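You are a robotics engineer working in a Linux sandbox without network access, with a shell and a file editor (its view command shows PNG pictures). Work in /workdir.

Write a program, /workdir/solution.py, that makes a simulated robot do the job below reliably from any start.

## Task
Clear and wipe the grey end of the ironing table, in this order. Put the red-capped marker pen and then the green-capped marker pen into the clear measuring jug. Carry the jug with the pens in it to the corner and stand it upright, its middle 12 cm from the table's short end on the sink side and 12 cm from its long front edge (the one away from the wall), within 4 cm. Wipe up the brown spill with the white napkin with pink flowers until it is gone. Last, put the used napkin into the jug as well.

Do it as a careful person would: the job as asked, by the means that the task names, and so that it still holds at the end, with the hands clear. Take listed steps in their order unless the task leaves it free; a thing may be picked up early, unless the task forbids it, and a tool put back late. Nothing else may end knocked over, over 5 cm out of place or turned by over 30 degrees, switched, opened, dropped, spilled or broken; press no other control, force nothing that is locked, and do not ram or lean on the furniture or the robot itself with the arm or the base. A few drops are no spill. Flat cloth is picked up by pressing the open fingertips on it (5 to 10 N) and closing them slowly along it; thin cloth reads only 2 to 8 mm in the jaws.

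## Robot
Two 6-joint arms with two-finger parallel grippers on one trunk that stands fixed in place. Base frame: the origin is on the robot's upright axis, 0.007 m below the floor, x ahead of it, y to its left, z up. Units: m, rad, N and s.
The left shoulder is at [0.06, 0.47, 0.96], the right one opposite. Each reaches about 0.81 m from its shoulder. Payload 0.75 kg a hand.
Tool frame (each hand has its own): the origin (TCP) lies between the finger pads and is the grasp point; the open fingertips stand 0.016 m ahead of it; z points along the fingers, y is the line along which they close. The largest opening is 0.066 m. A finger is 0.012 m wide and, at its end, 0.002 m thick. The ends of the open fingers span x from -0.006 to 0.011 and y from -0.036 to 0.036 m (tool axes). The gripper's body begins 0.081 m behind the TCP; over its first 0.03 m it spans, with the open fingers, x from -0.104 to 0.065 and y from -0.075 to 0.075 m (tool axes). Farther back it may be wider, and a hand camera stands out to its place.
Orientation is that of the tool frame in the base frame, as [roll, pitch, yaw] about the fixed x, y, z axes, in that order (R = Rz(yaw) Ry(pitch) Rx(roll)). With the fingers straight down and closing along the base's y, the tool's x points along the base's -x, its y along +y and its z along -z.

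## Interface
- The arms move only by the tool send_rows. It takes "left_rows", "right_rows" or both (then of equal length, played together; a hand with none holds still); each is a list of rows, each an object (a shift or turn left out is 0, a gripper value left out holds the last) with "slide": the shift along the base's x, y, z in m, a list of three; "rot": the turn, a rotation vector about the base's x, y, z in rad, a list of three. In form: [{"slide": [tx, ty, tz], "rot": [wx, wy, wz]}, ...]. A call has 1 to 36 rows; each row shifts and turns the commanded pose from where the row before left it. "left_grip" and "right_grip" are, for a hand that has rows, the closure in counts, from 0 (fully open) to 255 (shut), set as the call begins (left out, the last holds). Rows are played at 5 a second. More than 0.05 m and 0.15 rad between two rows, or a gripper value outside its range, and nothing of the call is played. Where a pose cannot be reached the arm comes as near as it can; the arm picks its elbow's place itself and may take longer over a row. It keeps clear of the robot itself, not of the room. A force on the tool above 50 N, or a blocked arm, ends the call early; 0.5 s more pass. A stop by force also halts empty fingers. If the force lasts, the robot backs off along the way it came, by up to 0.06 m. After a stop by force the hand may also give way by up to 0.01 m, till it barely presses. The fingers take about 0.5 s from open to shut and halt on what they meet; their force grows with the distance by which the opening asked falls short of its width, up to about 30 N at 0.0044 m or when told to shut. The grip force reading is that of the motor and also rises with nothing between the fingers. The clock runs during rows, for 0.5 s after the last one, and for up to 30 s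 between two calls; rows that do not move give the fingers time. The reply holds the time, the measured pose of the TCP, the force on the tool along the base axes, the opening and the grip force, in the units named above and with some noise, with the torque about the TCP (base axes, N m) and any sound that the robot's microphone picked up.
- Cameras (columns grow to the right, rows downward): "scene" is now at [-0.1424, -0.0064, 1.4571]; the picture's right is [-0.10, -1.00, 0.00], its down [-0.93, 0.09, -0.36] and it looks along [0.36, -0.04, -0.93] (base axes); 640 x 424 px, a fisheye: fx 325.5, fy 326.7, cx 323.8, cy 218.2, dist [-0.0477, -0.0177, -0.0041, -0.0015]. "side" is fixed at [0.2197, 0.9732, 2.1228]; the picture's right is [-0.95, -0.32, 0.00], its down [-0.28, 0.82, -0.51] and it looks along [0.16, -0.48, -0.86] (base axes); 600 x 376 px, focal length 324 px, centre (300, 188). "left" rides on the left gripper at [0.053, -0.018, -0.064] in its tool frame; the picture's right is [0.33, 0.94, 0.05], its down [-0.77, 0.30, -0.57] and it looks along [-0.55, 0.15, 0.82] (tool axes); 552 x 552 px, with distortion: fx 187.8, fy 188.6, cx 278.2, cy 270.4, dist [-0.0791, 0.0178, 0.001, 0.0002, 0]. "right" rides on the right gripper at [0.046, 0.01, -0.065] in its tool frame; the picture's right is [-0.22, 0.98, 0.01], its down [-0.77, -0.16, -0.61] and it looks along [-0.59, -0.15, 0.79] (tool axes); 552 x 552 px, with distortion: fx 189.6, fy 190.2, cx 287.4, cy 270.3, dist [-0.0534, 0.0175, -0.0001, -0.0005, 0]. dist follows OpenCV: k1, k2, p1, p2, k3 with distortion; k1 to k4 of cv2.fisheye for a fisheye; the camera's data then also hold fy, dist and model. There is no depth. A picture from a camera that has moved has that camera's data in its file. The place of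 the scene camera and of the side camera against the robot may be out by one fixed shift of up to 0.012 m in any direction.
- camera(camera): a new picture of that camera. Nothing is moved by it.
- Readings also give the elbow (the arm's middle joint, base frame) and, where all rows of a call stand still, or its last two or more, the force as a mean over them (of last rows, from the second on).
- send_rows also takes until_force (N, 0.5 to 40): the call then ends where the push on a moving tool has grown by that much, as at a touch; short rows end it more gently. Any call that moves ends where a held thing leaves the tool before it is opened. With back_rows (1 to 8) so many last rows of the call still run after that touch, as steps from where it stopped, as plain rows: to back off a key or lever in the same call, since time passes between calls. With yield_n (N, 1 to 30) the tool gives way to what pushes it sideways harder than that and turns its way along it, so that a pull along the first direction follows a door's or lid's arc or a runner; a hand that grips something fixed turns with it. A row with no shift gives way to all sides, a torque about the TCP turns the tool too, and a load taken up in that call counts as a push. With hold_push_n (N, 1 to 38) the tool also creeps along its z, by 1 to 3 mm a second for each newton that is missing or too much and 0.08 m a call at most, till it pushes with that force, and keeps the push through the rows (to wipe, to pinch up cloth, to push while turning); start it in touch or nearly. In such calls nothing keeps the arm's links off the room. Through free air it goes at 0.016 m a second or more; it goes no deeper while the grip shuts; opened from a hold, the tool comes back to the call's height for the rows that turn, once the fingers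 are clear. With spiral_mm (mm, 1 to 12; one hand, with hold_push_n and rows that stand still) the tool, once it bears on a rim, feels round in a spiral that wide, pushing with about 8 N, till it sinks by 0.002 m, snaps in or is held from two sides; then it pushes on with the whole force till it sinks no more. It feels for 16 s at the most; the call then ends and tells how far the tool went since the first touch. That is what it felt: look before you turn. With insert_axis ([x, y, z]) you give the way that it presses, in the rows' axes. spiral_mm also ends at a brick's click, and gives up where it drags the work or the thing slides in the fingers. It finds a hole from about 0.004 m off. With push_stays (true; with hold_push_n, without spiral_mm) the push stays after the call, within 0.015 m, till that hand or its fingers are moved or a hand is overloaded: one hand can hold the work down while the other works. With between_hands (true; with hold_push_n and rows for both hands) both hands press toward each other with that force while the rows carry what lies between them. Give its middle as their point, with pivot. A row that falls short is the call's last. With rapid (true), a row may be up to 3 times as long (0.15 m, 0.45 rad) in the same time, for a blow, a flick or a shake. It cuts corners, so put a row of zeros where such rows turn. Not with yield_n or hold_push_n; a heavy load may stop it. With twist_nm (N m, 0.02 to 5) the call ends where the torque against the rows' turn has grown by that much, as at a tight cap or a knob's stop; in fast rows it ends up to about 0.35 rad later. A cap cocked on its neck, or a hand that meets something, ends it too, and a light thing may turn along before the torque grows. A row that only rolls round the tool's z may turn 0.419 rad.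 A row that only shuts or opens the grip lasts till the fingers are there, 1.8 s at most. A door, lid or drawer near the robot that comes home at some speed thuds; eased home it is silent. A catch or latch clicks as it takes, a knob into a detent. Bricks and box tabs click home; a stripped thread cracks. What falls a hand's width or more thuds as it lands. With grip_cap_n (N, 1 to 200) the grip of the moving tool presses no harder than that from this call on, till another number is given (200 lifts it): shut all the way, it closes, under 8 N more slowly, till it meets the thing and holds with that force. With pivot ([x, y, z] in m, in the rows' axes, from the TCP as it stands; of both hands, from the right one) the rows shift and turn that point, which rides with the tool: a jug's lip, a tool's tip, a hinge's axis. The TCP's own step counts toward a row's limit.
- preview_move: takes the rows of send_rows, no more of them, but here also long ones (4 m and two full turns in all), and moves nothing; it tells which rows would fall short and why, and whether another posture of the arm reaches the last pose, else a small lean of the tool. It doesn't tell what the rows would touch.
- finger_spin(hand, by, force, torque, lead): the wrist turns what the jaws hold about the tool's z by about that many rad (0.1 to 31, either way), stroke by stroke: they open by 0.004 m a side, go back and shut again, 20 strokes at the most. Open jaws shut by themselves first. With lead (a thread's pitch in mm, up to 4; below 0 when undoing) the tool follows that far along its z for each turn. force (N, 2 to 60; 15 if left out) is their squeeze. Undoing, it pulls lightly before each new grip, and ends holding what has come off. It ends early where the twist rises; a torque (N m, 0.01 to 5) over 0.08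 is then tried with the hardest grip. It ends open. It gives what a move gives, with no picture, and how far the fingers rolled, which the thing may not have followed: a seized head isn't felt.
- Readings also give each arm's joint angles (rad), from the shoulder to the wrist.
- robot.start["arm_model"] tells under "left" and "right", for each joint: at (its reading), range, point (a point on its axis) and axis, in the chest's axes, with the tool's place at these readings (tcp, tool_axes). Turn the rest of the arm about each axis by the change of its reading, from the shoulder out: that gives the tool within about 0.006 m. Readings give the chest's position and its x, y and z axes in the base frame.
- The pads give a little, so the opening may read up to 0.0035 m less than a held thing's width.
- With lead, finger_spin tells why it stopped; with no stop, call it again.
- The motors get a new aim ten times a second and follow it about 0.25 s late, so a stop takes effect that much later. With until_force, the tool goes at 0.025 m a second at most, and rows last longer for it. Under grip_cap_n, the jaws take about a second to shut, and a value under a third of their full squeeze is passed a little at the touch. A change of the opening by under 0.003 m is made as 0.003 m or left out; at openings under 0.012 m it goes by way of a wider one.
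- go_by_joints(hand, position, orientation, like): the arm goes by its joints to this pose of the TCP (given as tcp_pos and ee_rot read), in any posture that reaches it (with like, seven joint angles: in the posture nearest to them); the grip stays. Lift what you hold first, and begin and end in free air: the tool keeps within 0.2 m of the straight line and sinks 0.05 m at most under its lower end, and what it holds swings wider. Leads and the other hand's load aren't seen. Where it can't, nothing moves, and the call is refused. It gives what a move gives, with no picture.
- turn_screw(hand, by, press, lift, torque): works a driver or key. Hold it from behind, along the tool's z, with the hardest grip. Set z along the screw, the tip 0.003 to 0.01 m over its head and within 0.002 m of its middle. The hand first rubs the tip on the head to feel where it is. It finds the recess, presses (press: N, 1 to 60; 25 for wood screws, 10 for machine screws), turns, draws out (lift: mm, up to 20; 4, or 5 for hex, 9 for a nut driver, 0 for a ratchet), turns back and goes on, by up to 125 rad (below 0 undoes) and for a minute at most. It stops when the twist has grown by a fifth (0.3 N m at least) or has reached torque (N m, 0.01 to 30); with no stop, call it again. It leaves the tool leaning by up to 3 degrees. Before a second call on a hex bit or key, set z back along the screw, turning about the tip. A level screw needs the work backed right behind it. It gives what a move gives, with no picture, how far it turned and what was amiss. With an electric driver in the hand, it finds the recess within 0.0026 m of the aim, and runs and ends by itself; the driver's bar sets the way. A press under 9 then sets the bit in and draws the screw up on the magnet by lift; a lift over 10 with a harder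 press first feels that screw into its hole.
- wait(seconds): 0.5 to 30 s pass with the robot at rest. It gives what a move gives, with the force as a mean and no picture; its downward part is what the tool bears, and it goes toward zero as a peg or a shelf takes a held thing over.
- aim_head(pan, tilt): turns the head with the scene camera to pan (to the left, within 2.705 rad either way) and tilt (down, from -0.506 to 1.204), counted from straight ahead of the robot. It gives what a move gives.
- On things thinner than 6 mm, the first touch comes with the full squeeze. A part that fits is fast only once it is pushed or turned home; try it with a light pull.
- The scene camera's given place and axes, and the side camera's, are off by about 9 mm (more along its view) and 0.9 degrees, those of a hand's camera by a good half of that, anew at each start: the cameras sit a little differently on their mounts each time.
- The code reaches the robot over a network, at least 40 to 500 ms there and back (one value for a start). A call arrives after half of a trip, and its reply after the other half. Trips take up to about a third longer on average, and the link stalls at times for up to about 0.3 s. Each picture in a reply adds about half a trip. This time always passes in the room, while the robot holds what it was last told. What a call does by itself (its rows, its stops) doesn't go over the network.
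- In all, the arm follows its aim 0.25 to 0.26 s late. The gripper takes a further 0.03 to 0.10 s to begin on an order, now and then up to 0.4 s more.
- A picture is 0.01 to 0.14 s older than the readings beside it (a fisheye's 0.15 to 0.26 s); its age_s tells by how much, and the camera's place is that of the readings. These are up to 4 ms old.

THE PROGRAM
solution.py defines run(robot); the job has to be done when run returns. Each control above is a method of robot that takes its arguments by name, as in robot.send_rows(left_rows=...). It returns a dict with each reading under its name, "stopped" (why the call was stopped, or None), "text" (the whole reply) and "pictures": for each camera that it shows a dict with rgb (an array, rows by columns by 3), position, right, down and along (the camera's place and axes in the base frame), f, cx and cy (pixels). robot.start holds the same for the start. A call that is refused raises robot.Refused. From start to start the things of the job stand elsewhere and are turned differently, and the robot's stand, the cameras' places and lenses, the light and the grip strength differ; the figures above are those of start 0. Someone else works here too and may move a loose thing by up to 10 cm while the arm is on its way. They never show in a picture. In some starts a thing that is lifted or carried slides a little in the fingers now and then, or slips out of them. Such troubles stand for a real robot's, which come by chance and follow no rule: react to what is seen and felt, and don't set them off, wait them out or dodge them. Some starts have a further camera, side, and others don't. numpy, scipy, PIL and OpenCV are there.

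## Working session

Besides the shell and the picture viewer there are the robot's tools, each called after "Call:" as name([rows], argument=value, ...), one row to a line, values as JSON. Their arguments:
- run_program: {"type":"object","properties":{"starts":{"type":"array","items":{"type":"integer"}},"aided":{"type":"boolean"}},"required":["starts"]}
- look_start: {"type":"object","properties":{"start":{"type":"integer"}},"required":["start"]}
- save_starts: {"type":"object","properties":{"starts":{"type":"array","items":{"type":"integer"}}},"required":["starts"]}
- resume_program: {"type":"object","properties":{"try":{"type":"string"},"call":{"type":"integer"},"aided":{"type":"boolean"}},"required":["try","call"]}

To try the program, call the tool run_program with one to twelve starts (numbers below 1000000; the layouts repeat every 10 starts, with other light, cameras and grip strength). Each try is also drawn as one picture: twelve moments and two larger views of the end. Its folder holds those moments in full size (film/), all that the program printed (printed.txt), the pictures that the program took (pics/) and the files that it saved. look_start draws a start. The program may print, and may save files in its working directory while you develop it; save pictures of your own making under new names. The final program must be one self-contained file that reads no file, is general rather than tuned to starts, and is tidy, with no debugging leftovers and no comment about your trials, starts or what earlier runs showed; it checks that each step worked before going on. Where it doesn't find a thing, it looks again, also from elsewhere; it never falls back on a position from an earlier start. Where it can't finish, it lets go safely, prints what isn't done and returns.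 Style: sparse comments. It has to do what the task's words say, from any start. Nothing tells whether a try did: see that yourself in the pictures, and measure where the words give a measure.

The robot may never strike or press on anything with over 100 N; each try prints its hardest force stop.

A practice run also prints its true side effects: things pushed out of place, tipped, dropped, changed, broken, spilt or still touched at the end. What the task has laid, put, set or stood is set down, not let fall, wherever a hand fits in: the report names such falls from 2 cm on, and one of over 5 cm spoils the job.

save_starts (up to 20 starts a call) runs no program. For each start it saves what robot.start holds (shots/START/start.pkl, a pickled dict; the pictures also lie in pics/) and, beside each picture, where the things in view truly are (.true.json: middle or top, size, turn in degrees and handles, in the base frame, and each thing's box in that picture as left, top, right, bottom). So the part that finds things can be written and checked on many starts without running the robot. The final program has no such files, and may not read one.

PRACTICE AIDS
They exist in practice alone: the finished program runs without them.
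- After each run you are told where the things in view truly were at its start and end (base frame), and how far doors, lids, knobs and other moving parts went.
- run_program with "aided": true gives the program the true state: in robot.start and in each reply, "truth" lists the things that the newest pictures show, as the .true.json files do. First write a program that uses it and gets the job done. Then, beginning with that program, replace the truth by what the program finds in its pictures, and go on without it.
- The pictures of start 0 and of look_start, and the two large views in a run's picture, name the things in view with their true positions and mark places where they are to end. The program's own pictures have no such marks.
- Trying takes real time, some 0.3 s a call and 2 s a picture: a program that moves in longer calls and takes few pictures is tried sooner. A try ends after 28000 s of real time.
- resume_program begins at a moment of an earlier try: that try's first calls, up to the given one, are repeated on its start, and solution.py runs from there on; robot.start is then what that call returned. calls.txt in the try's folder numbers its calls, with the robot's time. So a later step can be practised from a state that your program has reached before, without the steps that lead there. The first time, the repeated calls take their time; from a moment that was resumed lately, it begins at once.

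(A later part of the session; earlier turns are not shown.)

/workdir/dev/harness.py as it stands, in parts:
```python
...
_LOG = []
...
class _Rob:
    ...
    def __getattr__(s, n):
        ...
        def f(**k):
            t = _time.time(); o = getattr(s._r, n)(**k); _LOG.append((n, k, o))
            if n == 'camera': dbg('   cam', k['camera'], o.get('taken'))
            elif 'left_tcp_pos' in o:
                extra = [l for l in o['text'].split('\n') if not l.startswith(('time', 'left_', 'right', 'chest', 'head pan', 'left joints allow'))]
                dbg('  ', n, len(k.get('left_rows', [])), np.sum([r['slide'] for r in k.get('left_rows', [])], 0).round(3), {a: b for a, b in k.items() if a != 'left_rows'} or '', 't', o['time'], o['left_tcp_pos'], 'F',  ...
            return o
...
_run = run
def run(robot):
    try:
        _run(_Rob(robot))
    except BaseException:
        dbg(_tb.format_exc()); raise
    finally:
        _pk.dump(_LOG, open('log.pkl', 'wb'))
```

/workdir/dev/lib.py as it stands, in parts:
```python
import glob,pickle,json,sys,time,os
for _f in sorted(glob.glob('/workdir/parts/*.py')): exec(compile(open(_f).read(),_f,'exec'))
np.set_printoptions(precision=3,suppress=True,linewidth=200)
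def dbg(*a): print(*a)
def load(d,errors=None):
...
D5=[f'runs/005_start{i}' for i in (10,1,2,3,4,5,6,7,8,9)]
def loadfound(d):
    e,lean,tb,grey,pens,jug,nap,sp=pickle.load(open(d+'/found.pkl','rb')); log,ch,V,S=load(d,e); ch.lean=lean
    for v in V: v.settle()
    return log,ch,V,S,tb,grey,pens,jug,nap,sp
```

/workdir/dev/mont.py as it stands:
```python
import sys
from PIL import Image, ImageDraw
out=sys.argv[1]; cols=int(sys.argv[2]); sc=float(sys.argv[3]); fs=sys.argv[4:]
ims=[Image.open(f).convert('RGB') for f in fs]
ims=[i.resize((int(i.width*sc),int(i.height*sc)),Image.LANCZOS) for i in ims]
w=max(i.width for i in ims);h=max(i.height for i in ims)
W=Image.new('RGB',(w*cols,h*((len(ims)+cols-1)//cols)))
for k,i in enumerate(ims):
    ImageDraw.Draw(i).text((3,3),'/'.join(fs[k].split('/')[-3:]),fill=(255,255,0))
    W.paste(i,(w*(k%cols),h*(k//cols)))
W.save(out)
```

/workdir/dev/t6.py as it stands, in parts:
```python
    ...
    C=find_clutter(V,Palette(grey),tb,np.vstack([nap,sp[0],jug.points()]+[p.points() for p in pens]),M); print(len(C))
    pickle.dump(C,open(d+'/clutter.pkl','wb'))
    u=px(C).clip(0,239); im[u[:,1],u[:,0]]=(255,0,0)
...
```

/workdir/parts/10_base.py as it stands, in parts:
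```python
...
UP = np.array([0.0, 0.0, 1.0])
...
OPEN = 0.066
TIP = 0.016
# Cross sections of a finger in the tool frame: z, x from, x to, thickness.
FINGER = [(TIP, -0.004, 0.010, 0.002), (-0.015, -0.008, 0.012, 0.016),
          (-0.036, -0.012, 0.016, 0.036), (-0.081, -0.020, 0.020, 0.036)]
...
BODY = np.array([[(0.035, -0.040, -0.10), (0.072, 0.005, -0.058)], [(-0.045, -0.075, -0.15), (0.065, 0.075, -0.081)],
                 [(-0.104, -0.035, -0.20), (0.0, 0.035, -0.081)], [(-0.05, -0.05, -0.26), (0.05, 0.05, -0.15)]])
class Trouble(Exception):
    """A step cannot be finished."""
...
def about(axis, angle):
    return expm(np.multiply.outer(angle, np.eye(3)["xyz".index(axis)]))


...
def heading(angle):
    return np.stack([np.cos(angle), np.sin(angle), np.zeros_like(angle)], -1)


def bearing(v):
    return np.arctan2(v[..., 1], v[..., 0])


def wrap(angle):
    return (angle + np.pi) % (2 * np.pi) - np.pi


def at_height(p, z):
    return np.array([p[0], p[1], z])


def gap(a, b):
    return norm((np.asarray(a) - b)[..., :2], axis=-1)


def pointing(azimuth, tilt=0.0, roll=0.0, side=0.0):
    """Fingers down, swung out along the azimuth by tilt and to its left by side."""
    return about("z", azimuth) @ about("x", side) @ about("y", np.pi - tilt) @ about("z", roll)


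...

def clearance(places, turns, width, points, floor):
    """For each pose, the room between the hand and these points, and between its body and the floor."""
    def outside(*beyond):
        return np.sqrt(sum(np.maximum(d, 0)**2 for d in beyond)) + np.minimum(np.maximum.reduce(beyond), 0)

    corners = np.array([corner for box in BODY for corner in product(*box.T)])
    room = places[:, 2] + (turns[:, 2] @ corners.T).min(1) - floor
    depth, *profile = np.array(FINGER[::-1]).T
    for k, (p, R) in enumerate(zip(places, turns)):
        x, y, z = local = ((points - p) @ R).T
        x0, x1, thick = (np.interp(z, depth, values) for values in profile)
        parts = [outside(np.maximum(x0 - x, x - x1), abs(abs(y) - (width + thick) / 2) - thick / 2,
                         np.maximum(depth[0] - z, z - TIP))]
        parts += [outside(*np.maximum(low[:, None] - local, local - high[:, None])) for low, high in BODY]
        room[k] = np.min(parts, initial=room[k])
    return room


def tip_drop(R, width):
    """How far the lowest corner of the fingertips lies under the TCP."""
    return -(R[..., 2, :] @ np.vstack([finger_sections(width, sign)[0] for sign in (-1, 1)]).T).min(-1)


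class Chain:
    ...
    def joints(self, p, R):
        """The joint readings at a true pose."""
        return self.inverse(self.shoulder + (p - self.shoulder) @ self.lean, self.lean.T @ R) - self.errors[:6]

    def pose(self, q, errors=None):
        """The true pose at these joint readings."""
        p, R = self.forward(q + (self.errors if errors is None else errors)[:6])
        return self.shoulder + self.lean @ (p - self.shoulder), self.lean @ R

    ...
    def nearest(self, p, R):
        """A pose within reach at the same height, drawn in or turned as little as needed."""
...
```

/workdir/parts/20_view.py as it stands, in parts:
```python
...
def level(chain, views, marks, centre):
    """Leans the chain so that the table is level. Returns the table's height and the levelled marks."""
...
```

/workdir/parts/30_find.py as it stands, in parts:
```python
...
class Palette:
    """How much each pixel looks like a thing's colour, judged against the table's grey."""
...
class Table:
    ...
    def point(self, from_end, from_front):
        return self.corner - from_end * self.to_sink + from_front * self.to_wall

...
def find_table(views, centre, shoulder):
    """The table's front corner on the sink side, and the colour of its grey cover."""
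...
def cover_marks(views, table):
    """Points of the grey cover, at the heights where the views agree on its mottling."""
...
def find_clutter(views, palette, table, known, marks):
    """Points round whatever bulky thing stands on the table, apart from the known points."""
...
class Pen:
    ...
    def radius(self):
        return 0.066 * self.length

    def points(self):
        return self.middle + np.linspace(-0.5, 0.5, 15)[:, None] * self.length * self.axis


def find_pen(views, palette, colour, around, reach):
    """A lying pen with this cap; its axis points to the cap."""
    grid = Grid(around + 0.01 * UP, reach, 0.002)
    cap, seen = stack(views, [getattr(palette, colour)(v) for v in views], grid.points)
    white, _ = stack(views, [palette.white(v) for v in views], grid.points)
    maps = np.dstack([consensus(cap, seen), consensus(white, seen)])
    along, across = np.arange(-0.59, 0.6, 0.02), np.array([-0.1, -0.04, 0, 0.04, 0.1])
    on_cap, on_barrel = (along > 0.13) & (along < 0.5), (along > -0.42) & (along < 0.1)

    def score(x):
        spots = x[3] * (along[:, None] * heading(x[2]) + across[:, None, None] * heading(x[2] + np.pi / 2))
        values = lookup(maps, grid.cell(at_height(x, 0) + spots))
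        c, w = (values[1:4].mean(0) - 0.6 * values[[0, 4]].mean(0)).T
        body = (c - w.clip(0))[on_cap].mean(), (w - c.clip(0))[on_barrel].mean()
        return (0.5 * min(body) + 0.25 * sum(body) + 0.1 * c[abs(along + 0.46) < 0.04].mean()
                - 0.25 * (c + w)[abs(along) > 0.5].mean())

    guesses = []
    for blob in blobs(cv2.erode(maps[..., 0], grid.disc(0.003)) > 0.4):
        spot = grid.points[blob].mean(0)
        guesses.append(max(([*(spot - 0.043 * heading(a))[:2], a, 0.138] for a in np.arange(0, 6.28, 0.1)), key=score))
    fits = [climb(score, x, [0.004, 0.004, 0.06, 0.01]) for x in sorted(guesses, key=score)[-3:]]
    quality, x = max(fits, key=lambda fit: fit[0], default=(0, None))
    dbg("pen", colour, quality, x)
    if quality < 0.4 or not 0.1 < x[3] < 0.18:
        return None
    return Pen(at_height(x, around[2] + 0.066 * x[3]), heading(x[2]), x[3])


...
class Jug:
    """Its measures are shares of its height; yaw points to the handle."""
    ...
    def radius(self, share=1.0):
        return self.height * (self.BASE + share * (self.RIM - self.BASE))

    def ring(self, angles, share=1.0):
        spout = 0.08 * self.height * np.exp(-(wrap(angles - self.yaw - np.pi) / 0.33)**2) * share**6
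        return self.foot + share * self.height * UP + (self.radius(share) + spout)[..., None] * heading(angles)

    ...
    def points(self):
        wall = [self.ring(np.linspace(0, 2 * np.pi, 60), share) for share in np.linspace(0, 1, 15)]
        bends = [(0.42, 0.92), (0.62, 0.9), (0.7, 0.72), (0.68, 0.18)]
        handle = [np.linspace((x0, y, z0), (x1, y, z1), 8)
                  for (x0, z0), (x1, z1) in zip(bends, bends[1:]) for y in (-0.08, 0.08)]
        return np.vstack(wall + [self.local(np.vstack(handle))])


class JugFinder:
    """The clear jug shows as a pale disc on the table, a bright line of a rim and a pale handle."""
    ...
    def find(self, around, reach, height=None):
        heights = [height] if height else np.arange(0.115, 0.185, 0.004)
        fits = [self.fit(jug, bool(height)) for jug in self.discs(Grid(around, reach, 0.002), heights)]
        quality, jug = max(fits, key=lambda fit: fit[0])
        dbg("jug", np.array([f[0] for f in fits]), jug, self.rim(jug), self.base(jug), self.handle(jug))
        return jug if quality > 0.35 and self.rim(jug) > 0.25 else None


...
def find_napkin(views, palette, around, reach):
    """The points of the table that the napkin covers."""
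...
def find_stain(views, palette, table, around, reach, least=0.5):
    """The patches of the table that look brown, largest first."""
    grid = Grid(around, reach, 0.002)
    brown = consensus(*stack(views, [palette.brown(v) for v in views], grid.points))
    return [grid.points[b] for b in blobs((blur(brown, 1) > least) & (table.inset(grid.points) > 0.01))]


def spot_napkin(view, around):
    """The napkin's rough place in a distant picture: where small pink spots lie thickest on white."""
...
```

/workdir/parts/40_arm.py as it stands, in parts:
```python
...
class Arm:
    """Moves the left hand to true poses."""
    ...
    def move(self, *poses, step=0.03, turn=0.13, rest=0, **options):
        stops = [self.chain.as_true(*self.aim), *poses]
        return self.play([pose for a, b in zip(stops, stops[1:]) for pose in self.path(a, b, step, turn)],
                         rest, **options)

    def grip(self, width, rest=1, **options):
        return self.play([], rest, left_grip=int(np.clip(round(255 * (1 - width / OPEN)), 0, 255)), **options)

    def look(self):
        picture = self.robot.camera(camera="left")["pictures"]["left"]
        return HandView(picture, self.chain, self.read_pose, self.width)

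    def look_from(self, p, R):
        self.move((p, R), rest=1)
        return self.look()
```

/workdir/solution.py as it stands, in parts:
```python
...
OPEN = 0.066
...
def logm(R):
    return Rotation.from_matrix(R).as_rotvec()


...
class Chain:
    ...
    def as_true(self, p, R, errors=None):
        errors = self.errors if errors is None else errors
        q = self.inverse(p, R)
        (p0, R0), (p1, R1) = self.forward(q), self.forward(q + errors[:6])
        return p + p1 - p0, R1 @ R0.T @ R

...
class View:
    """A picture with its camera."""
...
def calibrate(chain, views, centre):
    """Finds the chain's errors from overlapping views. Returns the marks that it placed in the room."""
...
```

View /workdir/dev/m.png

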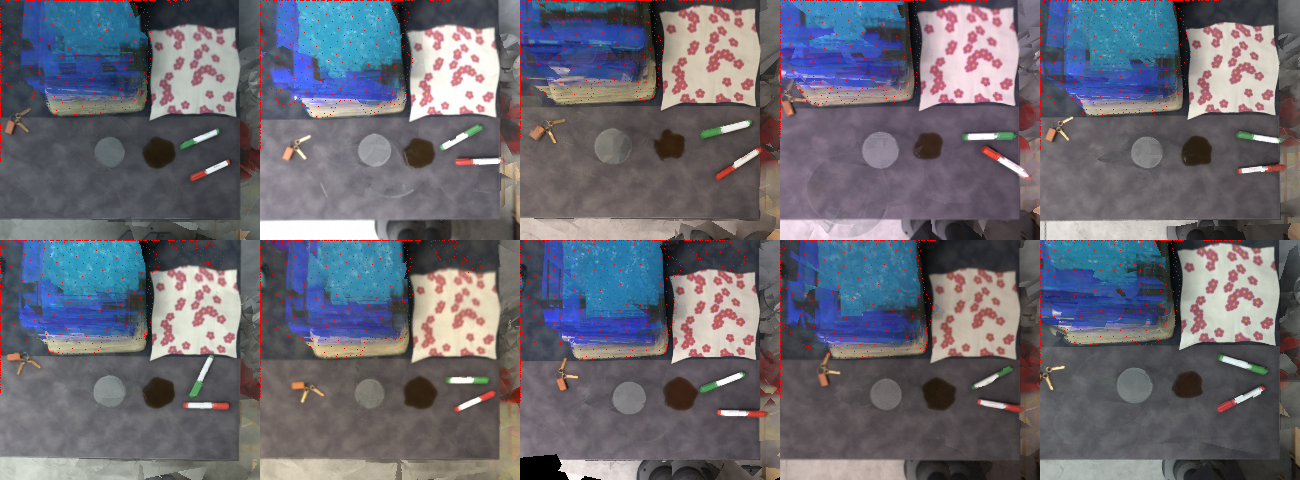

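```bash
cd /workdir && cat > parts/45_plan.py <<'E'

# ---------------------------------------------------------------- choosing poses

def choices(*options):
    return np.array(list(product(*options)), float).T


def turned(turns, vector):
    return np.einsum("...ij,...j->...i", turns, vector)


class Planner:
    AROUND = np.radians(np.arange(0, 360, 10))

    def __init__(self, chain, table, clutter):
        self.chain, self.table, self.clutter = chain, table, clutter

    def best(self, merit, slack, room, wanted):
        """The candidate with the most merit once its lack of room is counted; room is costly, so ask few."""
        merit = merit + 2 * np.minimum(slack, 0.12)
        winner, most = None, -np.inf
        for k in [k for k in np.argsort(-merit) if slack[k] >= 0][:3000]:
            if merit[k] <= most:
                break
            free = room(k)
            if free > 0 and merit[k] - max(0, 1 - free / wanted) > most:
                winner, most = k, merit[k] - max(0, 1 - free / wanted)
        if winner is None:
            raise Trouble("no pose within reach leaves room for the hand")
        dbg("   plan", most, "slack", slack[winner], "room", room(winner))
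        return winner

    def room(self, p, R, width, *things):
        return clearance(p, R, width, np.vstack([self.clutter[gap(self.clutter, p) < 0.25], *things]), self.table.corner[2])

    def pen_grasp(self, pen, width, others):
        """By one end, with the fingers slanting along it, so that it can be turned nearly upright."""
        way, inset, tilt, roll, lean = choices((-1, 1), (0.022, 0.034, 0.05), (0.7, 0.6, 0.45), (0, np.pi),
                                               np.linspace(-0.5, 0.5, 11))
        along = way[:, None] * pen.axis
        R = pointing(bearing(along), tilt, roll, lean)
        spot = pen.middle - along * (pen.length / 2 - inset)[:, None]
        back = (tip_drop(R, 2 * pen.radius) - pen.radius) / -R[:, 2, 2]
        p = spot - back[:, None] * R[:, :, 2]
        merit = 2 * tilt - 0.3 * (roll > 0) - 15 * inset - 2 * abs(lean) - 0.3 * (self.table.inset(spot) < 0.01)
        slack = np.minimum(self.chain.slack(p, R), self.chain.slack(p + 0.04 * UP, R))
        k = self.best(merit, slack, lambda k: min(self.room(p[k] + z * UP, R[k], width, others) for z in (0, 0.05)), 0.012)
        dbg("   pen grasp", way[k], inset[k], tilt[k], roll[k], lean[k])
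        return p[k], R[k], along[k]

    def pen_drop(self, held, jug, width):
        """The pose at which the held pen, given in the tool frame, stands on the jug's bottom."""
        azimuth, slant, side, offset = choices(self.AROUND, np.linspace(0.1, 0.7, 7), (-0.3, -0.15, 0, 0.15, 0.3),
                                               np.linspace(-0.2, 1, 7))
        upright = about("y", -np.arctan2(held.axis[0], held.axis[2]))
        R = pointing(azimuth, slant, np.pi * (held.axis[0] > 0), side) @ upright
        play = jug.radius(0) - held.radius - 0.004
        foot = jug.foot + (offset * play)[:, None] * heading(azimuth) + (0.07 * side)[:, None] * heading(azimuth + np.pi / 2)
        p = foot + (JUG_FLOOR + held.radius * np.sin(slant))[:, None] * UP - turned(R, held.points()[-1])
        spare = play - gap(foot, jug.foot)
        merit = 40 * np.minimum(spare, 0.012) - 0.5 * abs(side) - 0.2 * abs(slant - 0.35)
        slack = np.minimum(self.chain.slack(p, R), self.chain.slack(p + (jug.height + 0.015) * UP, R))
        wall = jug.points()
        k = self.best(merit, np.where(spare < 0, -1, slack), lambda k: self.room(p[k], R[k], width, wall), 0.015)
        dbg("   pen drop", wrap(azimuth[k] - self.chain.azimuth(jug.foot)), slant[k], side[k], offset[k], spare[k])
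        return p[k], R[k]

    def jug_carry(self, jug, goal, width, contents, away_from):
        """A pinch of the rim, and the turn that the jug makes on its way to the goal."""
        angle, tilt, roll, turn = choices(self.AROUND, np.linspace(-0.6, 0.6, 9), (0, np.pi), np.linspace(-2.4, 2.4, 13))
        R = pointing(angle + np.pi / 2, tilt, roll, Jug.RIM - Jug.BASE)
        p = jug.ring(angle, 1 - 0.012 / jug.height) - 0.001 * heading(angle)
        poses = [carried((p, R), jug.foot, jug.foot + s * (goal - jug.foot) + z * UP, s * turn)
                 for s, z in ((0, 0), (0, 0.06), (0.33, 0.04), (0.67, 0.04), (1, 0.06), (1, 0))]
        slack = np.min([self.chain.slack(*pose) for pose in poses], 0)
        rolls = np.array([self.chain.joints(*pose)[:, 5] for pose in poses])
        from_handle = abs(wrap(angle - jug.yaw))
        slack[(abs(np.diff(rolls, axis=0)).max(0) > 2) | (from_handle < 0.7) | (from_handle > 2.3)] = -1
        facing = np.cos(jug.yaw + turn - bearing(away_from - goal))
        merit = -0.8 * abs(tilt) - 0.1 * abs(turn) - 0.5 * np.maximum(facing, -0.2)
        handle = jug.points()[gap(jug.points(), jug.foot) > 0.5 * jug.height]
        k = self.best(merit, slack, lambda k: self.room(p[k], R[k], width, handle, contents), 0.015)
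        dbg("   jug carry", wrap(angle[k] - self.chain.azimuth(jug.foot)), tilt[k], roll[k], turn[k])
        return p[k], R[k], turn[k]


def carried(pose, start, end, turn):
    """The hand's pose once what it holds has gone from start to end and turned about the upright."""
    swing = about("z", turn)
    return end + turned(swing, pose[0] - start), swing @ pose[1]
E
python - <<'E'
s=open('parts/10_base.py').read()
i=s.index('def clearance'); j=s.index('def tip_drop')
s=s[:i]+'''def clearance(p, R, width, points, floor):
    """The room between the hand and these points, and between its body and the floor."""
    def outside(*beyond):
        return np.sqrt(sum(np.maximum(d, 0)**2 for d in beyond)) + np.minimum(np.maximum.reduce(beyond), 0)

    x, y, z = local = ((points - p) @ R).T
    depth, *profile = np.array(FINGER[::-1]).T
    x0, x1, thick = (np.interp(z, depth, values) for values in profile)
    parts = [outside(np.maximum(x0 - x, x - x1), abs(abs(y) - (width + thick) / 2) - thick / 2,
                     np.maximum(depth[0] - z, z - TIP))]
    parts += [outside(*np.maximum(low[:, None] - local, local - high[:, None])) for low, high in BODY]
    return np.min(parts, initial=p[2] + (BODY * R[2]).min(1).sum(1).min() - floor)


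'''+s[j:]
s=s.replace("TIP = 0.016\n","TIP = 0.016\nJUG_FLOOR = 0.006\n")
open('parts/10_base.py','w').write(s)
s=open('parts/30_find.py').read()
s=s.replace("return Pen(at_height(x, around[2] + 0.066 * x[3]), heading(x[2]), x[3])","return Pen(at_height(x, around[2] + 0.063 * x[3]), heading(x[2]), 0.955 * x[3])")
s=s.replace('''* self.length * self.axis

''','''* self.length * self.axis

    def seen_from(self, p, R):
        return Pen((self.middle - p) @ R, self.axis @ R, self.length)

''',1)
open('parts/30_find.py','w').write(s)
E
cat > dev/t7.py <<'E'
from lib import *
for d in D5:
    log,ch,V,S,tb,grey,pens,jug,nap,sp=loadfound(d); C=pickle.load(open(d+'/clutter.pkl','rb')); pl=Planner(ch,tb,C); print('==',d); t=time.time()
    for k,pen in enumerate(pens):
        pen.length*=.955
        try:
            p,R,al=pl.pen_grasp(pen,0.04,np.vstack([jug.points()]+[q.points() for q in pens[k+1:]]))
            pl.pen_drop(replace(pen,axis=al).seen_from(p,R),jug,2*pen.radius+.008)
        except Trouble as e: print(e)
    pl.jug_carry(jug,tb.point(.11,.11),.025,np.zeros((0,3)),sp[0].mean(0)); print(time.time()-t)
E
OMP_NUM_THREADS=1 python dev/t7.py | python -c "
import sys,re
print(re.sub(r'(\.\d{3})\d+',r'\1',sys.stdin.read()).replace('\n   pen',' | pen').replace('\n   jug',' | jug'))"
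```

```text
== runs/005_start10
   plan 1.309 slack 0.402 room 0.017 | pen grasp -1.0 0.022 0.7 0.0 0.0
   plan 0.635 slack 0.434 room 0.013 | pen drop 2.319 0.4 0.0 0.599 0.012
   plan 0.81 slack 0.303 room 0.012 | pen grasp -1.0 0.022 0.45 0.0 0.0
   plan 0.062 slack 0.186 room 0.005 | pen drop -2.742 0.4 0.0 0.199 0.025
   plan 0.339 slack 0.658 room 0.059 | jug carry 3.017 0.0 3.141 0.0
0.914
== runs/005_start1
   plan 1.309 slack 0.208 room 0.017 | pen grasp 1.0 0.022 0.7 0.0 0.0
   plan 0.656 slack 0.258 room 0.014 | pen drop -1.005 0.4 0.0 0.399 0.020
   plan 0.636 slack 0.033 room 0.040 | pen grasp -1.0 0.022 0.45 0.0 0.0
   plan 0.290 slack 0.674 room 0.009 | pen drop 1.787 0.5 0.0 0.599 0.013
   plan 0.339 slack 0.563 room 0.057 | jug carry 3.009 0.0 0.0 0.0
0.958
== runs/005_start2
   plan 1.309 slack 0.396 room 0.017 | pen grasp -1.0 0.022 0.7 0.0 0.0
   plan 0.379 slack 0.194 room 0.010 | pen drop -2.893 0.1 0.0 -0.2 0.031
   plan 1.309 slack 0.255 room 0.017 | pen grasp -1.0 0.022 0.7 0.0 0.0
   plan 0.336 slack 0.196 room 0.009 | pen drop -2.893 0.1 0.0 -0.2 0.031
   plan 0.331 slack 0.115 room 0.036 | jug carry -3.068 0.0 0.0 0.0
0.214
== runs/005_start3
   plan 1.309 slack 0.411 room 0.012 | pen grasp -1.0 0.022 0.7 0.0 0.0
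   plan 0.71 slack 0.347 room 0.015 | pen drop 2.588 0.4 0.0 0.399 0.023
   plan 1.309 slack 0.479 room 0.017 | pen grasp 1.0 0.022 0.7 0.0 0.0
   plan 0.428 slack 0.387 room 0.010 | pen drop -2.298 0.4 0.0 0.599 0.016
   plan 0.3 slack 0.445 room 0.097 | jug carry -1.774 0.0 0.0 0.399
0.624
== runs/005_start4
   plan 1.309 slack 0.256 room 0.017 | pen grasp -1.0 0.022 0.7 0.0 0.0
   plan 0.71 slack 0.359 room 0.015 | pen drop -1.364 0.4 0.0 0.599 0.013
   plan 1.309 slack 0.318 room 0.017 | pen grasp -1.0 0.022 0.7 0.0 0.0
   plan 0.538 slack 0.634 room 0.012 | pen drop 1.951 0.4 0.0 0.399 0.020
   plan 0.339 slack 0.511 room 0.079 | jug carry 2.475 0.0 0.0 0.0
0.786
== runs/005_start5
   plan 1.120 slack 0.025 room 0.017 | pen grasp -1.0 0.022 0.7 0.0 0.0
   plan 0.708 slack 0.478 room 0.014 | pen drop 2.582 0.4 0.0 0.599 0.013
   plan 0.926 slack 0.028 room 0.017 | pen grasp -1.0 0.022 0.7 0.0 -0.099
   plan 0.650 slack 0.282 room 0.014 | pen drop 2.058 0.4 0.0 0.399 0.020
   plan 0.339 slack 0.450 room 0.092 | jug carry 2.232 0.0 0.0 0.0
0.188
== runs/005_start6
   plan 1.309 slack 0.313 room 0.017 | pen grasp 1.0 0.022 0.7 0.0 0.0
   plan 0.71 slack 0.529 room 0.015 | pen drop 2.274 0.3 0.0 0.399 0.018
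   plan 1.159 slack 0.044 room 0.017 | pen grasp 1.0 0.022 0.7 0.0 0.0
   plan 0.71 slack 0.388 room 0.016 | pen drop -2.612 0.4 0.0 0.599 0.012
   plan 0.339 slack 0.189 room 0.078 | jug carry -1.390 0.0 0.0 0.0
0.088
== runs/005_start7
   plan 1.309 slack 0.480 room 0.017 | pen grasp 1.0 0.022 0.7 0.0 0.0
   plan 0.71 slack 0.337 room 0.018 | pen drop -2.496 0.4 0.0 0.599 0.014
   plan 0.929 slack 0.405 room 0.016 | pen grasp -1.0 0.034 0.6 0.0 0.0
   plan 0.305 slack 0.373 room 0.009 | pen drop -1.100 0.5 0.0 0.599 0.014
   plan 0.198 slack 0.267 room 0.051 | jug carry -0.577 0.0 0.0 1.199
0.804
== runs/005_start8
   plan 1.309 slack 0.209 room 0.017 | pen grasp -1.0 0.022 0.7 0.0 0.0
   plan 0.71 slack 0.267 room 0.016 | pen drop 1.016 0.4 0.0 0.599 0.013
   plan 1.309 slack 0.369 room 0.017 | pen grasp 1.0 0.022 0.7 0.0 0.0
   plan 0.71 slack 0.299 room 0.016 | pen drop -1.077 0.4 0.0 0.599 0.013
   plan 0.339 slack 0.549 room 0.056 | jug carry -1.077 0.0 0.0 0.0
0.093
== runs/005_start9
   plan 1.309 slack 0.605 room 0.017 | pen grasp -1.0 0.022 0.7 0.0 0.0
   plan 0.71 slack 0.217 room 0.016 | pen drop -2.848 0.3 0.0 0.399 0.023
   plan 1.309 slack 0.358 room 0.017 | pen grasp -1.0 0.022 0.7 0.0 0.0
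   plan 0.538 slack 0.134 room 0.012 | pen drop 2.911 0.4 0.0 0.599 0.015
   plan 0.339 slack 0.171 room 0.097 | jug carry 2.038 0.0 0.0 0.0
0.318
```

```bash
cd /workdir && python - <<'E'
s=open('parts/40_arm.py').read()
s=s.replace('''    def grip(self''','''    def shift(self, by, **options):
        p, R = self.chain.as_true(*self.aim)
        return self.move((p + by, R), **options)

    def steer(self, p, R, within=0.002, tries=3, **options):
        """Moves the aim on by what the soft joints have left undone."""
        for _ in range(tries):
            (at, facing), (aim, turn) = self.pose, self.chain.as_true(*self.aim)
            if norm(p - at) < within and norm(logm(R @ facing.T)) < 0.02:
                break
            if not self.move((p + (aim - at).clip(-0.025, 0.025), R @ facing.T @ turn), step=0.012, rest=1, **options):
                return False
        return True

    def travel(self, p, R, height, **options):
        """Goes up to this height, across and down."""
        at, facing = self.pose
        rise, arrive = (self.chain.nearest(at_height(q, max(q[2], height)), turn) for q, turn in ((at, facing), (p, R)))
        return self.move(rise, arrive, self.chain.nearest(p, R), rest=1, **options)

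    def grip(self''',1)
s=s.replace("self.move((p, R), rest=1)\n        return self.look()","self.move(self.chain.nearest(p, R), rest=1)\n        return self.look()")
open('parts/40_arm.py','w').write(s)
E
cat > parts/50_job.py <<'E'

# ---------------------------------------------------------------- the job

# Viewpoints over the table: azimuth from the napkin's, distance from the shoulder, tilt, roll, side tilt.
FIRST_VIEWS = [(-0.4, 0.42, 0.1, -0.3, 0.3), (-0.05, 0.56, 0.3, 0.0, 0.1), (0.15, 0.40, 0.2, 0.0, 0.0),
               (0.55, 0.48, 0.2, 0.0, -0.35)]
CLOSER_VIEWS = [(0.42, 0.52, 0.45, 0.0, -0.4), (0.36, 0.49, 0.1, -1.6, -0.5), (0.5, 0.5, 0.45, -2.4, -0.45),
                (0.3, 0.6, 0.6, -2.4, 0.1), (-0.24, 0.52, 0.25, -0.8, -0.4), (-0.05, 0.6, 0.55, 0.8, -0.3),
                (0.2, 0.56, 0.35, 2.4, 0.4), (-0.35, 0.47, 0.4, 1.6, 0.45)]


class Job:
    def __init__(self, robot):
        self.robot, self.arm = robot, Arm(robot)
        self.chain = self.arm.chain

    def height(self, over_table):
        return self.table.corner[2] + over_table

    # ------------------------------------------------------------ looking

    def napkin_azimuth(self):
        for park in (None, -0.6, 1.6):
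            if park is not None:
                self.arm.move((self.chain.shoulder + 0.25 * heading(park) + 0.2 * UP, pointing(park)))
            for pan in (0.8, 1.4, 0.2):
                self.robot.aim_head(pan=pan, tilt=0.6)
                view = View(self.robot.camera(camera="scene")["pictures"]["scene"])
                spot = spot_napkin(view, self.chain.shoulder - 0.18 * UP)
                if spot is not None:
                    return self.chain.azimuth(spot)
        raise Trouble("the table with the napkin is not in sight")

    def survey(self):
        """Looks the table over from many sides, which also calibrates the arm."""
        azimuth, shoulder, views = self.napkin_azimuth(), self.chain.shoulder, []
        centre, over = shoulder + 0.62 * heading(azimuth) - 0.18 * UP, 0.32
        for plan, swing in ((FIRST_VIEWS, 0), (CLOSER_VIEWS, 0), (FIRST_VIEWS, -0.2), (CLOSER_VIEWS, -0.12)):
            for off, distance, *turn in plan:
                p = at_height(shoulder + distance * heading(azimuth + swing + off), centre[2] + over)
                views.append(self.arm.look_from(p, pointing(azimuth + swing + off, *turn)))
            top, marks = level(self.chain, views, calibrate(self.chain, views, centre), centre)
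            dbg("CAL", len(marks), np.degrees(self.chain.errors[:9]).round(2), (self.chain.errors[9:] * 1e3).round(1), top)
            if top is None:
                continue
            centre[2], over = top, 0.27
            if len(views) > len(FIRST_VIEWS) and self.map_table(views, centre):
                break
        else:
            raise Trouble("the table's corner was not found")
        middle = self.table.point(0.28, 0.25)
        self.pens = {colour: find_pen(views, self.palette, colour, middle, 0.42) for colour in ("red", "green")}
        self.jug = JugFinder(views).find(middle, 0.4)
        self.napkin = find_napkin(views, self.palette, middle, 0.55)
        self.spill = find_stain(views, self.palette, self.table, middle, 0.35)[0]
        known = np.vstack([self.napkin, self.spill, self.jug.points(), *(pen.points() for pen in self.pens.values())])
        self.planner = Planner(self.chain, self.table, find_clutter(views, self.palette, self.table, known, marks))

    def map_table(self, views, centre):
        table, _ = find_table(views, centre, self.chain.shoulder)
        top = table and level(self.chain, views, cover_marks(views, table), table.point(0.28, 0.16))[0]
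        if top is None:
            return False
        self.table, grey = find_table(views, at_height(centre, top), self.chain.shoulder)
        self.palette = Palette(grey)
        return self.table is not None

    def view_of(self, target, distance, tilt=0.3, side=0.0):
        R = pointing(self.chain.azimuth(target), tilt, 0.0, side)
        self.arm.travel(target - distance * R[:, 2], R, self.height(0.22))
        return self.arm.look()

    # ------------------------------------------------------------ pens

    def take_pen(self, colour):
        arm, pen = self.arm, self.pens[colour]
        width = 2 * pen.radius + 0.022
        others = np.vstack([self.jug.points()] + [other.points() + d * np.cross(other.axis, UP) * other.radius
                                                  for other in self.pens.values() if other is not pen for d in (-1, 1)])
        p, R, along = self.planner.pen_grasp(pen, width, others)
        arm.travel(p + 0.05 * UP, R, self.height(0.22))
        arm.look()
        arm.grip(width)
        arm.move((p + 0.022 * UP, R), step=0.012, rest=1)
        arm.steer(p + 0.012 * UP, R)
        for k in range(7):
            arm.shift(-0.003 * UP, rest=2)
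            dbg("touch", (arm.pose[0] - p) * 1e3, (self.chain.as_true(*arm.aim)[0] - p) * 1e3)
        arm.shift(0.004 * UP)
        arm.look()
        arm.grip(0, rest=2)
        held = replace(pen, axis=along).seen_from(*arm.pose)
        dbg(held)
        held.middle[1] = held.axis[1] = 0
        arm.shift(0.04 * UP, step=0.01)
        arm.look()
        return held

    def put_pen(self, colour):
        arm = self.arm
        held = self.take_pen(colour)
        del self.pens[colour]
        width = 2 * held.radius + 0.008
        for _ in range(3):
            p, R = self.planner.pen_drop(held, self.jug, width)
            over = p + (self.jug.height + 0.02) * UP
            arm.travel(over, R, over[2] + 0.01)
            before, self.jug = self.jug, JugFinder([arm.look()]).find(self.jug.foot, 0.2, self.jug.height)
            if gap(before.foot, self.jug.foot) < 0.005:
                break
        self.robot.camera(camera="scene")
        arm.move((p + 0.04 * UP, R), step=0.015, rest=1)
        arm.steer(p + 0.015 * UP, R)
        arm.look()
        arm.steer(p + 0.002 * UP, R)
        arm.grip(width, rest=3)
        arm.look()
        arm.move((p + 0.07 * UP, R), step=0.012)
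        arm.grip(OPEN)
        arm.look()

    # ------------------------------------------------------------ the jug

    def carry_jug(self):
        arm = self.arm
        views = [self.view_of(self.jug.top, 0.09, 0.2, side) for side in (-0.3, 0.3)]
        jug = self.jug = JugFinder(views).find(self.jug.foot, 0.2, self.jug.height)
        goal = self.table.point(0.115, 0.115)
        p, R, turn = self.planner.jug_carry(jug, goal, 0.024, np.zeros((0, 3)), self.spill.mean(0))
        arm.travel(p + 0.055 * UP, R, self.height(0.22))
        JugFinder([arm.look()]).find(self.jug.foot, 0.2, self.jug.height)
        arm.grip(0.024)
        arm.steer(p + 0.038 * UP, R)
        arm.steer(p, R)
        arm.grip(0, rest=2)
        arm.look()
        grasp = arm.pose
        arm.shift(0.05 * UP, step=0.01)
        arm.look()
        self.robot.camera(camera="scene")
        arm.play([carried(grasp, jug.foot, jug.foot + s * (goal - jug.foot) + 0.05 * UP, s * turn)
                  for s in np.linspace(0, 1, 24)], rest=1)
        p, R = carried(grasp, jug.foot, goal, turn)
        arm.move((p + 0.025 * UP, R), step=0.01, rest=1)
        arm.steer(p + 0.008 * UP, R)
        for k in range(5):
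            arm.shift(-0.003 * UP, rest=2)
            dbg("touch", (arm.pose[0] - p) * 1e3, (self.chain.as_true(*arm.aim)[0] - p) * 1e3)
        arm.grip(0.024, rest=2)
        arm.shift(0.075 * UP, step=0.012)
        arm.grip(OPEN)
        self.jug = JugFinder([self.view_of(goal + jug.height * UP, 0.09, 0.2, side) for side in (-0.3, 0.3)]).find(goal, 0.2, jug.height)
        dbg("goal", goal, self.jug.foot)


def run(robot):
    job = Job(robot)
    job.survey()
    job.put_pen("red")
    job.put_pen("green")
    job.carry_jug()
    dbg_state(job)
E
cat >> dev/harness.py <<'E'
def _plain(v):
    if isinstance(v, dict): return {k: _plain(x) for k, x in v.items()}
    if type(v).__name__ in ('Table', 'Palette', 'Jug', 'Pen'): return ('@', type(v).__name__, dict(vars(v)))
    return v
def _unplain(v):
    if isinstance(v, dict): return {k: _unplain(x) for k, x in v.items()}
    if isinstance(v, tuple) and len(v) == 3 and isinstance(v[0], str) and v[0] == '@': return globals()[v[1]](**v[2])
    return v
def dbg_state(job):
    s = _plain({k: v for k, v in vars(job).items() if k not in ('robot', 'arm', 'chain', 'planner', 'views')})
    _pk.dump((s, job.chain.errors, job.chain.lean, job.arm.aim, job.planner.clutter, {k: _START.get(k, _LOG[0][-1].get(k)) for k in ('arm_model', 'chest position')}), open(f'state{len(_LOG)-1}.pkl', 'wb'))
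    dbg('STATE saved')
_START = {}
def _restore(robot, blob):
    import base64
    s, e, lean, aim, clutter, st = _pk.loads(base64.b64decode(blob)); _START.update(st)
    robot.start = {**robot.start, **robot.wait(seconds=0.5), **st}
    job = Job(robot); vars(job).update(_unplain(s)); job.chain.errors, job.chain.lean, job.arm.aim = e, lean, aim
    job.planner = Planner(job.chain, job.table, clutter)
    return job
E
cat > build.py <<'E'
"""build.py final | dev | exp <script> <state.pkl>"""
import sys,glob,re,base64
src=''.join(open(f).read().rstrip('\n')+'\n\n' for f in sorted(glob.glob('/workdir/parts/*.py'))).rstrip('\n')+'\n'
if sys.argv[1]=='final':
    src=re.sub(r'^ *dbg\w*\(.*\n','',src,flags=re.M); assert 'dbg' not in src
else:
    if sys.argv[1]=='exp':
        src+=f'\n_BLOB = {base64.b64encode(open(sys.argv[3],"rb").read())!r}\n'+open(sys.argv[2]).read()+'\ndef run(robot):\n    experiment(_restore(robot, _BLOB))\n'
    src+=open('/workdir/dev/harness.py').read()
compile(src,'solution.py','exec'); open('/workdir/solution.py','w').write(src)
E
python build.py dev
```

```text
(no output)
```

Call:
run_program(starts=[3], aided=true)

```text
start 3: the program crashed; ended at 128 s after 77 calls; force stops 0; side effects: marker is still touched; picture: runs/006_start3/film.png
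truly, at the start (base frame, m): marker pen middle [0.5, 0.582, 0.837], turned 99.0 degrees; measuring jug middle [0.274, 0.881, 0.908], turned -171.0 degrees; marker pen middle [0.525, 0.664, 0.837], turned -49.0 degrees; grey table corner top [0.347, 0.719, 0.827], turned -50.0 degrees; flowered napkin middle [0.672, 0.864, 0.828], its own corners [[0.453, 0.872, 0.828], [0.648, 0.661, 0.828], [0.869, 0.853, 0.828], [0.675, 1.064, 0.828]], 100% lying open; lint roller middle [0.554, -0.629, 0.941], turned -30.0 degrees
truly, at the end (base frame, m): marker pen middle [0.289, 0.888, 0.893], turned -104.0 degrees; measuring jug middle [0.274, 0.881, 0.908], turned -171.0 degrees; marker pen middle [0.295, 0.889, 1.085], turned 180.0 degrees; grey table corner top [0.347, 0.719, 0.827], turned -50.0 degrees; flowered napkin middle [0.672, 0.864, 0.828], its own corners [[0.453, 0.872, 0.828], [0.648, 0.661, 0.828], [0.869, 0.853, 0.828], [0.675, 1.064, 0.828]], 100% lying open; folded teal batik headscarf middle [0.52, 1.12, 0.949], its own corners [[0.351, 1.123, 0.95], [0.356, 1.119, 0.952], [0.36, 1.121, 0.954], [0.363, 1.128, 0.955]], 27% lying open; folded brown cloth middle [0.513, 1.126, 0.942], its own corners [[0.329, 1.125, 0.943], [0.335, 1.121, 0.945], [0.338, 1.124, 0.947], [0.341, 1.132, 0.948]], 26% lying open; folded blue jersey middle [0.476, 1.134, 0.917]; folded white shirt middle [0.479, 1.142, 0.876]; lint roller middle [0.554, -0.629, 0.941], turned -30.0 degrees; folded beige trousers middle [0.483, 1.128, 0.842]; left brass key middle [0.243, 1.177, 0.829], turned to -60.0 degrees (shut -60.0, open 60.0); bunch of keys middle [0.216, 1.182, 0.831], turned 6.0 degrees; right brass key middle [0.253, 1.211, 0.829], turned to -60.0 degrees (shut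 -60.0, open 60.0)
truly, parts that move: left brass key turns from -60 (shut) to 60 (open) degrees: -60 at the start, -60 to -60 on the way, -60 at the end; right brass key turns from -60 (shut) to 60 (open) degrees: -60 at the start, -60 to -60 on the way, -60 at the end
Traceback (most recent call last):
  File "solution.py", line 1112, in run
    _run(_Rob(robot))
    ~~~~^^^^^^^^^^^^^
  File "solution.py", line 1085, in run
    job.put_pen("green")
    ~~~~~~~~~~~^^^^^^^^^
  File "solution.py", line 1034, in put_pen
    if gap(before.foot, self.jug.foot) < 0.005:
                        ^^^^^^^^^^^^^
AttributeError: 'NoneType' object has no attribute 'foot'
```

```bash
cd /workdir && sed -i "s/if n == 'camera': dbg('   cam', k\['camera'\], o.get('taken'))/if n == 'camera': pass/; s/ f'rt{_time.time()-t:.0f}',//" dev/harness.py; awk -F'[][]' '$2>=26' runs/006_start3/dbg.txt | grep -v cam | cut -c1-200 | head -70; ls runs/006_start3/pics | grep png | tail -12 | tr '\n' ' '; python dev/mont.py dev/m.png 5 0.6 $(ls runs/006_start3/pics/*.png | tail -12 | head -15)
```

```text
[26] CAL 623 [-0.    0.16 -0.67 -3.48 -1.1  -1.44 -0.35  0.25 -0.02] [ 6.6  4.8 -5. ] 0.8283
[26] table score 0.3685
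[26] table score 0.3793
[26] pen red 0.9486 [0.503  0.5928 1.7162 0.1586]
[26] pen green 0.8613 [0.5371 0.6698 5.4038 0.1421]
[26] jug [0.7731 0.2124 0.2013] Jug(foot=array([0.2891, 0.8944, 0.8199]), height=np.float64(0.1623245040008952), yaw=np.float64(3.3048073392159476)) 0.7455 0.8606 0.4921
[26] clutter 14321 203 0.1383
[26] clutter 561 3 0.13
[26]    plan 1.13 slack 0.5443 room 0.0167
[26]    pen grasp 1.0 0.034 0.7 0.0 0.0
[27]    send_rows 32 [-0.007 -0.047 -0.197]  t 61.3 [0.4977, 0.5369, 0.8875] F [5.3, -2.5, 5.4] w 0.066 0.1 rt28  
[29]    send_rows 1 [0. 0. 0.] {'left_grip': 93} t 62.4 [0.4979, 0.5369, 0.8867] F [2.9, -1.2, 4.0] w 0.042 0.1 rt1  
[30]    send_rows 4 [-0.     0.001 -0.028]  t 63.8 [0.4984, 0.5374, 0.8604] F [5.2, -1.9, 5.3] w 0.042 0.1 rt2  
[31]    send_rows 2 [ 0.001  0.001 -0.01 ]  t 64.8 [0.4983, 0.538, 0.8487] F [-1.6, -0.2, 4.7] w 0.042 0.0 rt1  
[32]    send_rows 3 [-0.     0.    -0.003]  t 66.0 [0.4982, 0.5388, 0.846] F [-3.3, 0.2, 4.2] w 0.042 0.0 rt2  
[32] touch [-1.1674  0.599   7.8558] [0.9675 0.5972 8.4609]
[33]    send_rows 3 [-0.     0.    -0.003]  t 67.1 [0.4988, 0.5385, 0.8439] F [2.2, -0.5, 4.6] w 0.042 0.1 rt1  
[33] touch [-0.5759  0.2644  5.7208] [0.9675 0.5972 5.4609]
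[34]    send_rows 3 [-0.     0.    -0.003]  t 68.3 [0.4994, 0.5386, 0.8413] F [6.2, -2.4, 6.0] w 0.042 0.1 rt2  
[34] touch [0.0091 0.3253 3.0763] [0.9675 0.5972 2.4609]
[35]    send_rows 3 [-0.     0.    -0.003]  t 69.5 [0.4997, 0.5387, 0.8412] F [2.5, -2.1, 8.9] w 0.0425 0.7 rt2  
[35] touch [0.3282 0.3802 2.9883] [ 0.9675  0.5972 -0.5391]
[36]    send_rows 3 [-0.     0.    -0.003]  t 70.7 [0.4999, 0.5388, 0.8412] F [4.4, -3.7, 12.5] w 0.0427 1.7 rt2  
[36] touch [0.5454 0.4437 2.9994] [ 0.9675  0.5972 -3.5391]
[37]    send_rows 3 [-0.     0.    -0.003]  t 71.9 [0.4999, 0.5389, 0.8409] F [-11.0, -1.8, 16.4] w 0.0431 2.4 rt2  
[37] touch [0.5646 0.5093 2.7012] [ 0.9675  0.5972 -6.5391]
[38]    send_rows 3 [-0.     0.    -0.003]  t 73.1 [0.5001, 0.5389, 0.8408] F [-10.8, -2.2, 19.0] w 0.0433 3.0 rt2  
[38] touch [0.7789 0.4791 2.6082] [ 0.9675  0.5972 -9.5391]
[39]    send_rows 1 [ 0.    -0.     0.004]  t 73.9 [0.4999, 0.5388, 0.8409] F [-12.2, -2.1, 15.6] w 0.0429 2.2 rt1  
[41]    send_rows 2 [0. 0. 0.] {'left_grip': 255} t 75.2 [0.4977, 0.5391, 0.8406] F [-11.0, -3.6, 15.6] w 0.0178 23.6 rt2  
[41] Pen(middle=array([-0.0291, -0.0014,  0.0398]), axis=array([-0.7557,  0.0026,  0.6549]), length=np.float64(0.15142804255244066))
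[42]    send_rows 5 [ 0.    -0.001  0.039]  t 76.8 [0.4925, 0.5392, 0.8516] F [-4.5, 0.8, -9.3] w 0.0176 23.8 rt4  
[43]    plan 0.5665 slack 0.2612 room 0.0128
[43]    pen drop -2.8215 0.4 0.0 0.6 0.0159
[44]    send_rows 36 [-0.19   0.333  0.268]  t 85.1 [0.3097, 0.8693, 1.1358] F [-10.7, -15.5, -11.8] w 0.0176 24.2 rt16  
[45]    send_rows 4 [-0.014  0.025 -0.01 ]  t 86.5 [0.297, 0.898, 1.1295] F [4.0, 6.2, 9.6] w 0.0176 23.8 rt3  
[46] jug [0.1922 0.5295 0.1156] Jug(foot=array([0.2899, 0.8959, 0.8199]), height=np.float64(0.1623245040008952), yaw=np.float64(1.3882589043221485)) 0.5847 0.4657 0.3144
[48]    send_rows 11 [-0.002  0.001 -0.142]  t 89.7 [0.2942, 0.8976, 0.9864] F [4.1, 4.6, 5.3] w 0.0176 23.9 rt6  
[49]    send_rows 3 [ 0.001  0.    -0.023]  t 90.9 [0.2942, 0.8986, 0.9667] F [1.2, 3.3, 7.3] w 0.0176 23.9 rt2  
[50]    send_rows 2 [ 0.001 -0.001 -0.004]  t 91.9 [0.2944, 0.8984, 0.9627] F [1.5, 4.0, 6.9] w 0.0176 24.1 rt2  
[52]    send_rows 3 [ 0.    -0.    -0.012]  t 93.2 [0.2941, 0.898, 0.9508] F [1.4, 3.3, 7.2] w 0.0176 24.0 rt2  
[53]    send_rows 3 [0. 0. 0.] {'left_grip': 147} t 94.6 [0.2943, 0.8982, 0.9503] F [1.3, 3.4, 6.3] w 0.0277 0.0 rt2  
[55]    send_rows 6 [-0.001  0.001  0.069]  t 96.5 [0.2943, 0.8967, 0.9976] F [-1.3, -2.5, -10.3] w 0.0277 0.1 rt3  
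[56]    send_rows 1 [0. 0. 0.] {'left_grip': 0} t 97.7 [0.2944, 0.8966, 1.0] F [-1.8, -4.7, -9.6] w 0.0658 0.1 rt2  
[57]    plan 1.31 slack 0.4782 room 0.0167
[57]    pen grasp 1.0 0.022 0.7 0.0 0.0
[58]    send_rows 20 [ 0.211 -0.194 -0.116]  t 102.4 [0.5045, 0.7056, 0.9037] F [3.2, 3.9, 6.8] w 0.0658 0.0 rt6  
[60]    send_rows 1 [0. 0. 0.] {'left_grip': 101} t 103.5 [0.5047, 0.705, 0.9028] F [3.1, 3.9, 5.3] w 0.0396 0.1 rt1  
[61]    send_rows 4 [ 0.001  0.001 -0.028]  t 104.9 [0.5055, 0.7061, 0.875] F [4.2, 5.2, 5.7] w 0.0396 0.0 rt2  
[62]    send_rows 2 [ 0.002 -0.002 -0.011]  t 105.9 [0.5083, 0.7043, 0.8634] F [3.9, 4.5, 5.7] w 0.0396 0.1 rt2  
[63]    send_rows 3 [ 0.     0.    -0.003]  t 107.1 [0.5084, 0.7031, 0.8591] F [4.0, 4.8, 5.7] w 0.0396 0.1 rt2  
[63] touch [ 0.3827 -0.7213  7.3619] [ 2.3689 -2.4704  7.9865]
[64]    send_rows 3 [ 0.     0.    -0.003]  t 108.3 [0.5082, 0.7025, 0.8557] F [-0.5, 2.0, 4.9] w 0.0396 0.1 rt2  
[64] touch [ 0.1189 -1.403   3.9582] [ 2.3689 -2.4704  4.9865]
[65]    send_rows 3 [ 0.     0.    -0.003]  t 109.5 [0.5081, 0.7024, 0.8539] F [4.5, 4.3, 3.8] w 0.0396 0.0 rt2  
[65] touch [-0.0148 -1.5364  2.1587] [ 2.3689 -2.4704  1.9865]
[66]    send_rows 3 [ 0.     0.    -0.003]  t 110.7 [0.5084, 0.7031, 0.8525] F [1.3, 2.3, 7.6] w 0.04 0.9 rt2  
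[66] touch [ 0.2421 -0.9395  0.7144] [ 2.3689 -2.4704 -1.0135]
[67]    send_rows 3 [ 0.     0.    -0.003]  t 111.9 [0.5085, 0.7034, 0.8524] F [-1.7, 0.0, 9.4] w 0.0403 1.5 rt2  
[67] touch [ 0.3316 -0.6673  0.5916] [ 2.3689 -2.4704 -4.0135]
[68]    send_rows 3 [ 0.     0.    -0.003]  t 113.1 [0.5089, 0.7038, 0.8525] F [-6.0, -0.6, 13.0] w 0.0405 1.6 rt2  
[68] touch [ 0.7248 -0.2945  0.651 ] [ 2.3689 -2.4704 -7.0135]
[69]    send_rows 3 [ 0.     0.    -0.003]  t 114.3 [0.509, 0.7041, 0.8524] F [-7.8, -1.9, 16.2] w 0.0409 2.9 rt2  
[69] touch [ 0.8091 -0.0601  0.5187] [  2.3689  -2.4704 -10.0135]
[70]    send_rows 1 [-0.    -0.     0.004]  t 115.1 [0.509, 0.7041, 0.8523] F [-3.0, 1.1, 12.6] w 0.0409 3.1 rt1  
[72]    send_rows 2 [0. 0. 0.] {'left_grip': 255} t 116.4 [0.5082, 0.7028, 0.8521] F [-3.2, 2.2, 11.9] w 0.0176 24.1 rt2  
[72] Pen(middle=array([-0.0338,  0.0006,  0.0421]), axis=array([-0.7586, -0.0061,  0.6515]), length=np.float64(0.1357503024136104))
[73]    send_rows 5 [-0.001 -0.001  0.04 ]  t 118.0 [0.5035, 0.6987, 0.8634] F [-3.3, -3.8, -8.7] w 0.0176 24.2 rt4  
[74]    plan 0.5074 slack 0.2624 room 0.012
[74]    pen drop 2.0654 0.4 0.0 0.6 0.0163
034_left.png 048_left.png 051_left.png 055_left.png 056_scene.png 061_left.png 064_left.png 068_left.png 070_left.png 084_left.png 088_left.png 092_left.png 
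```

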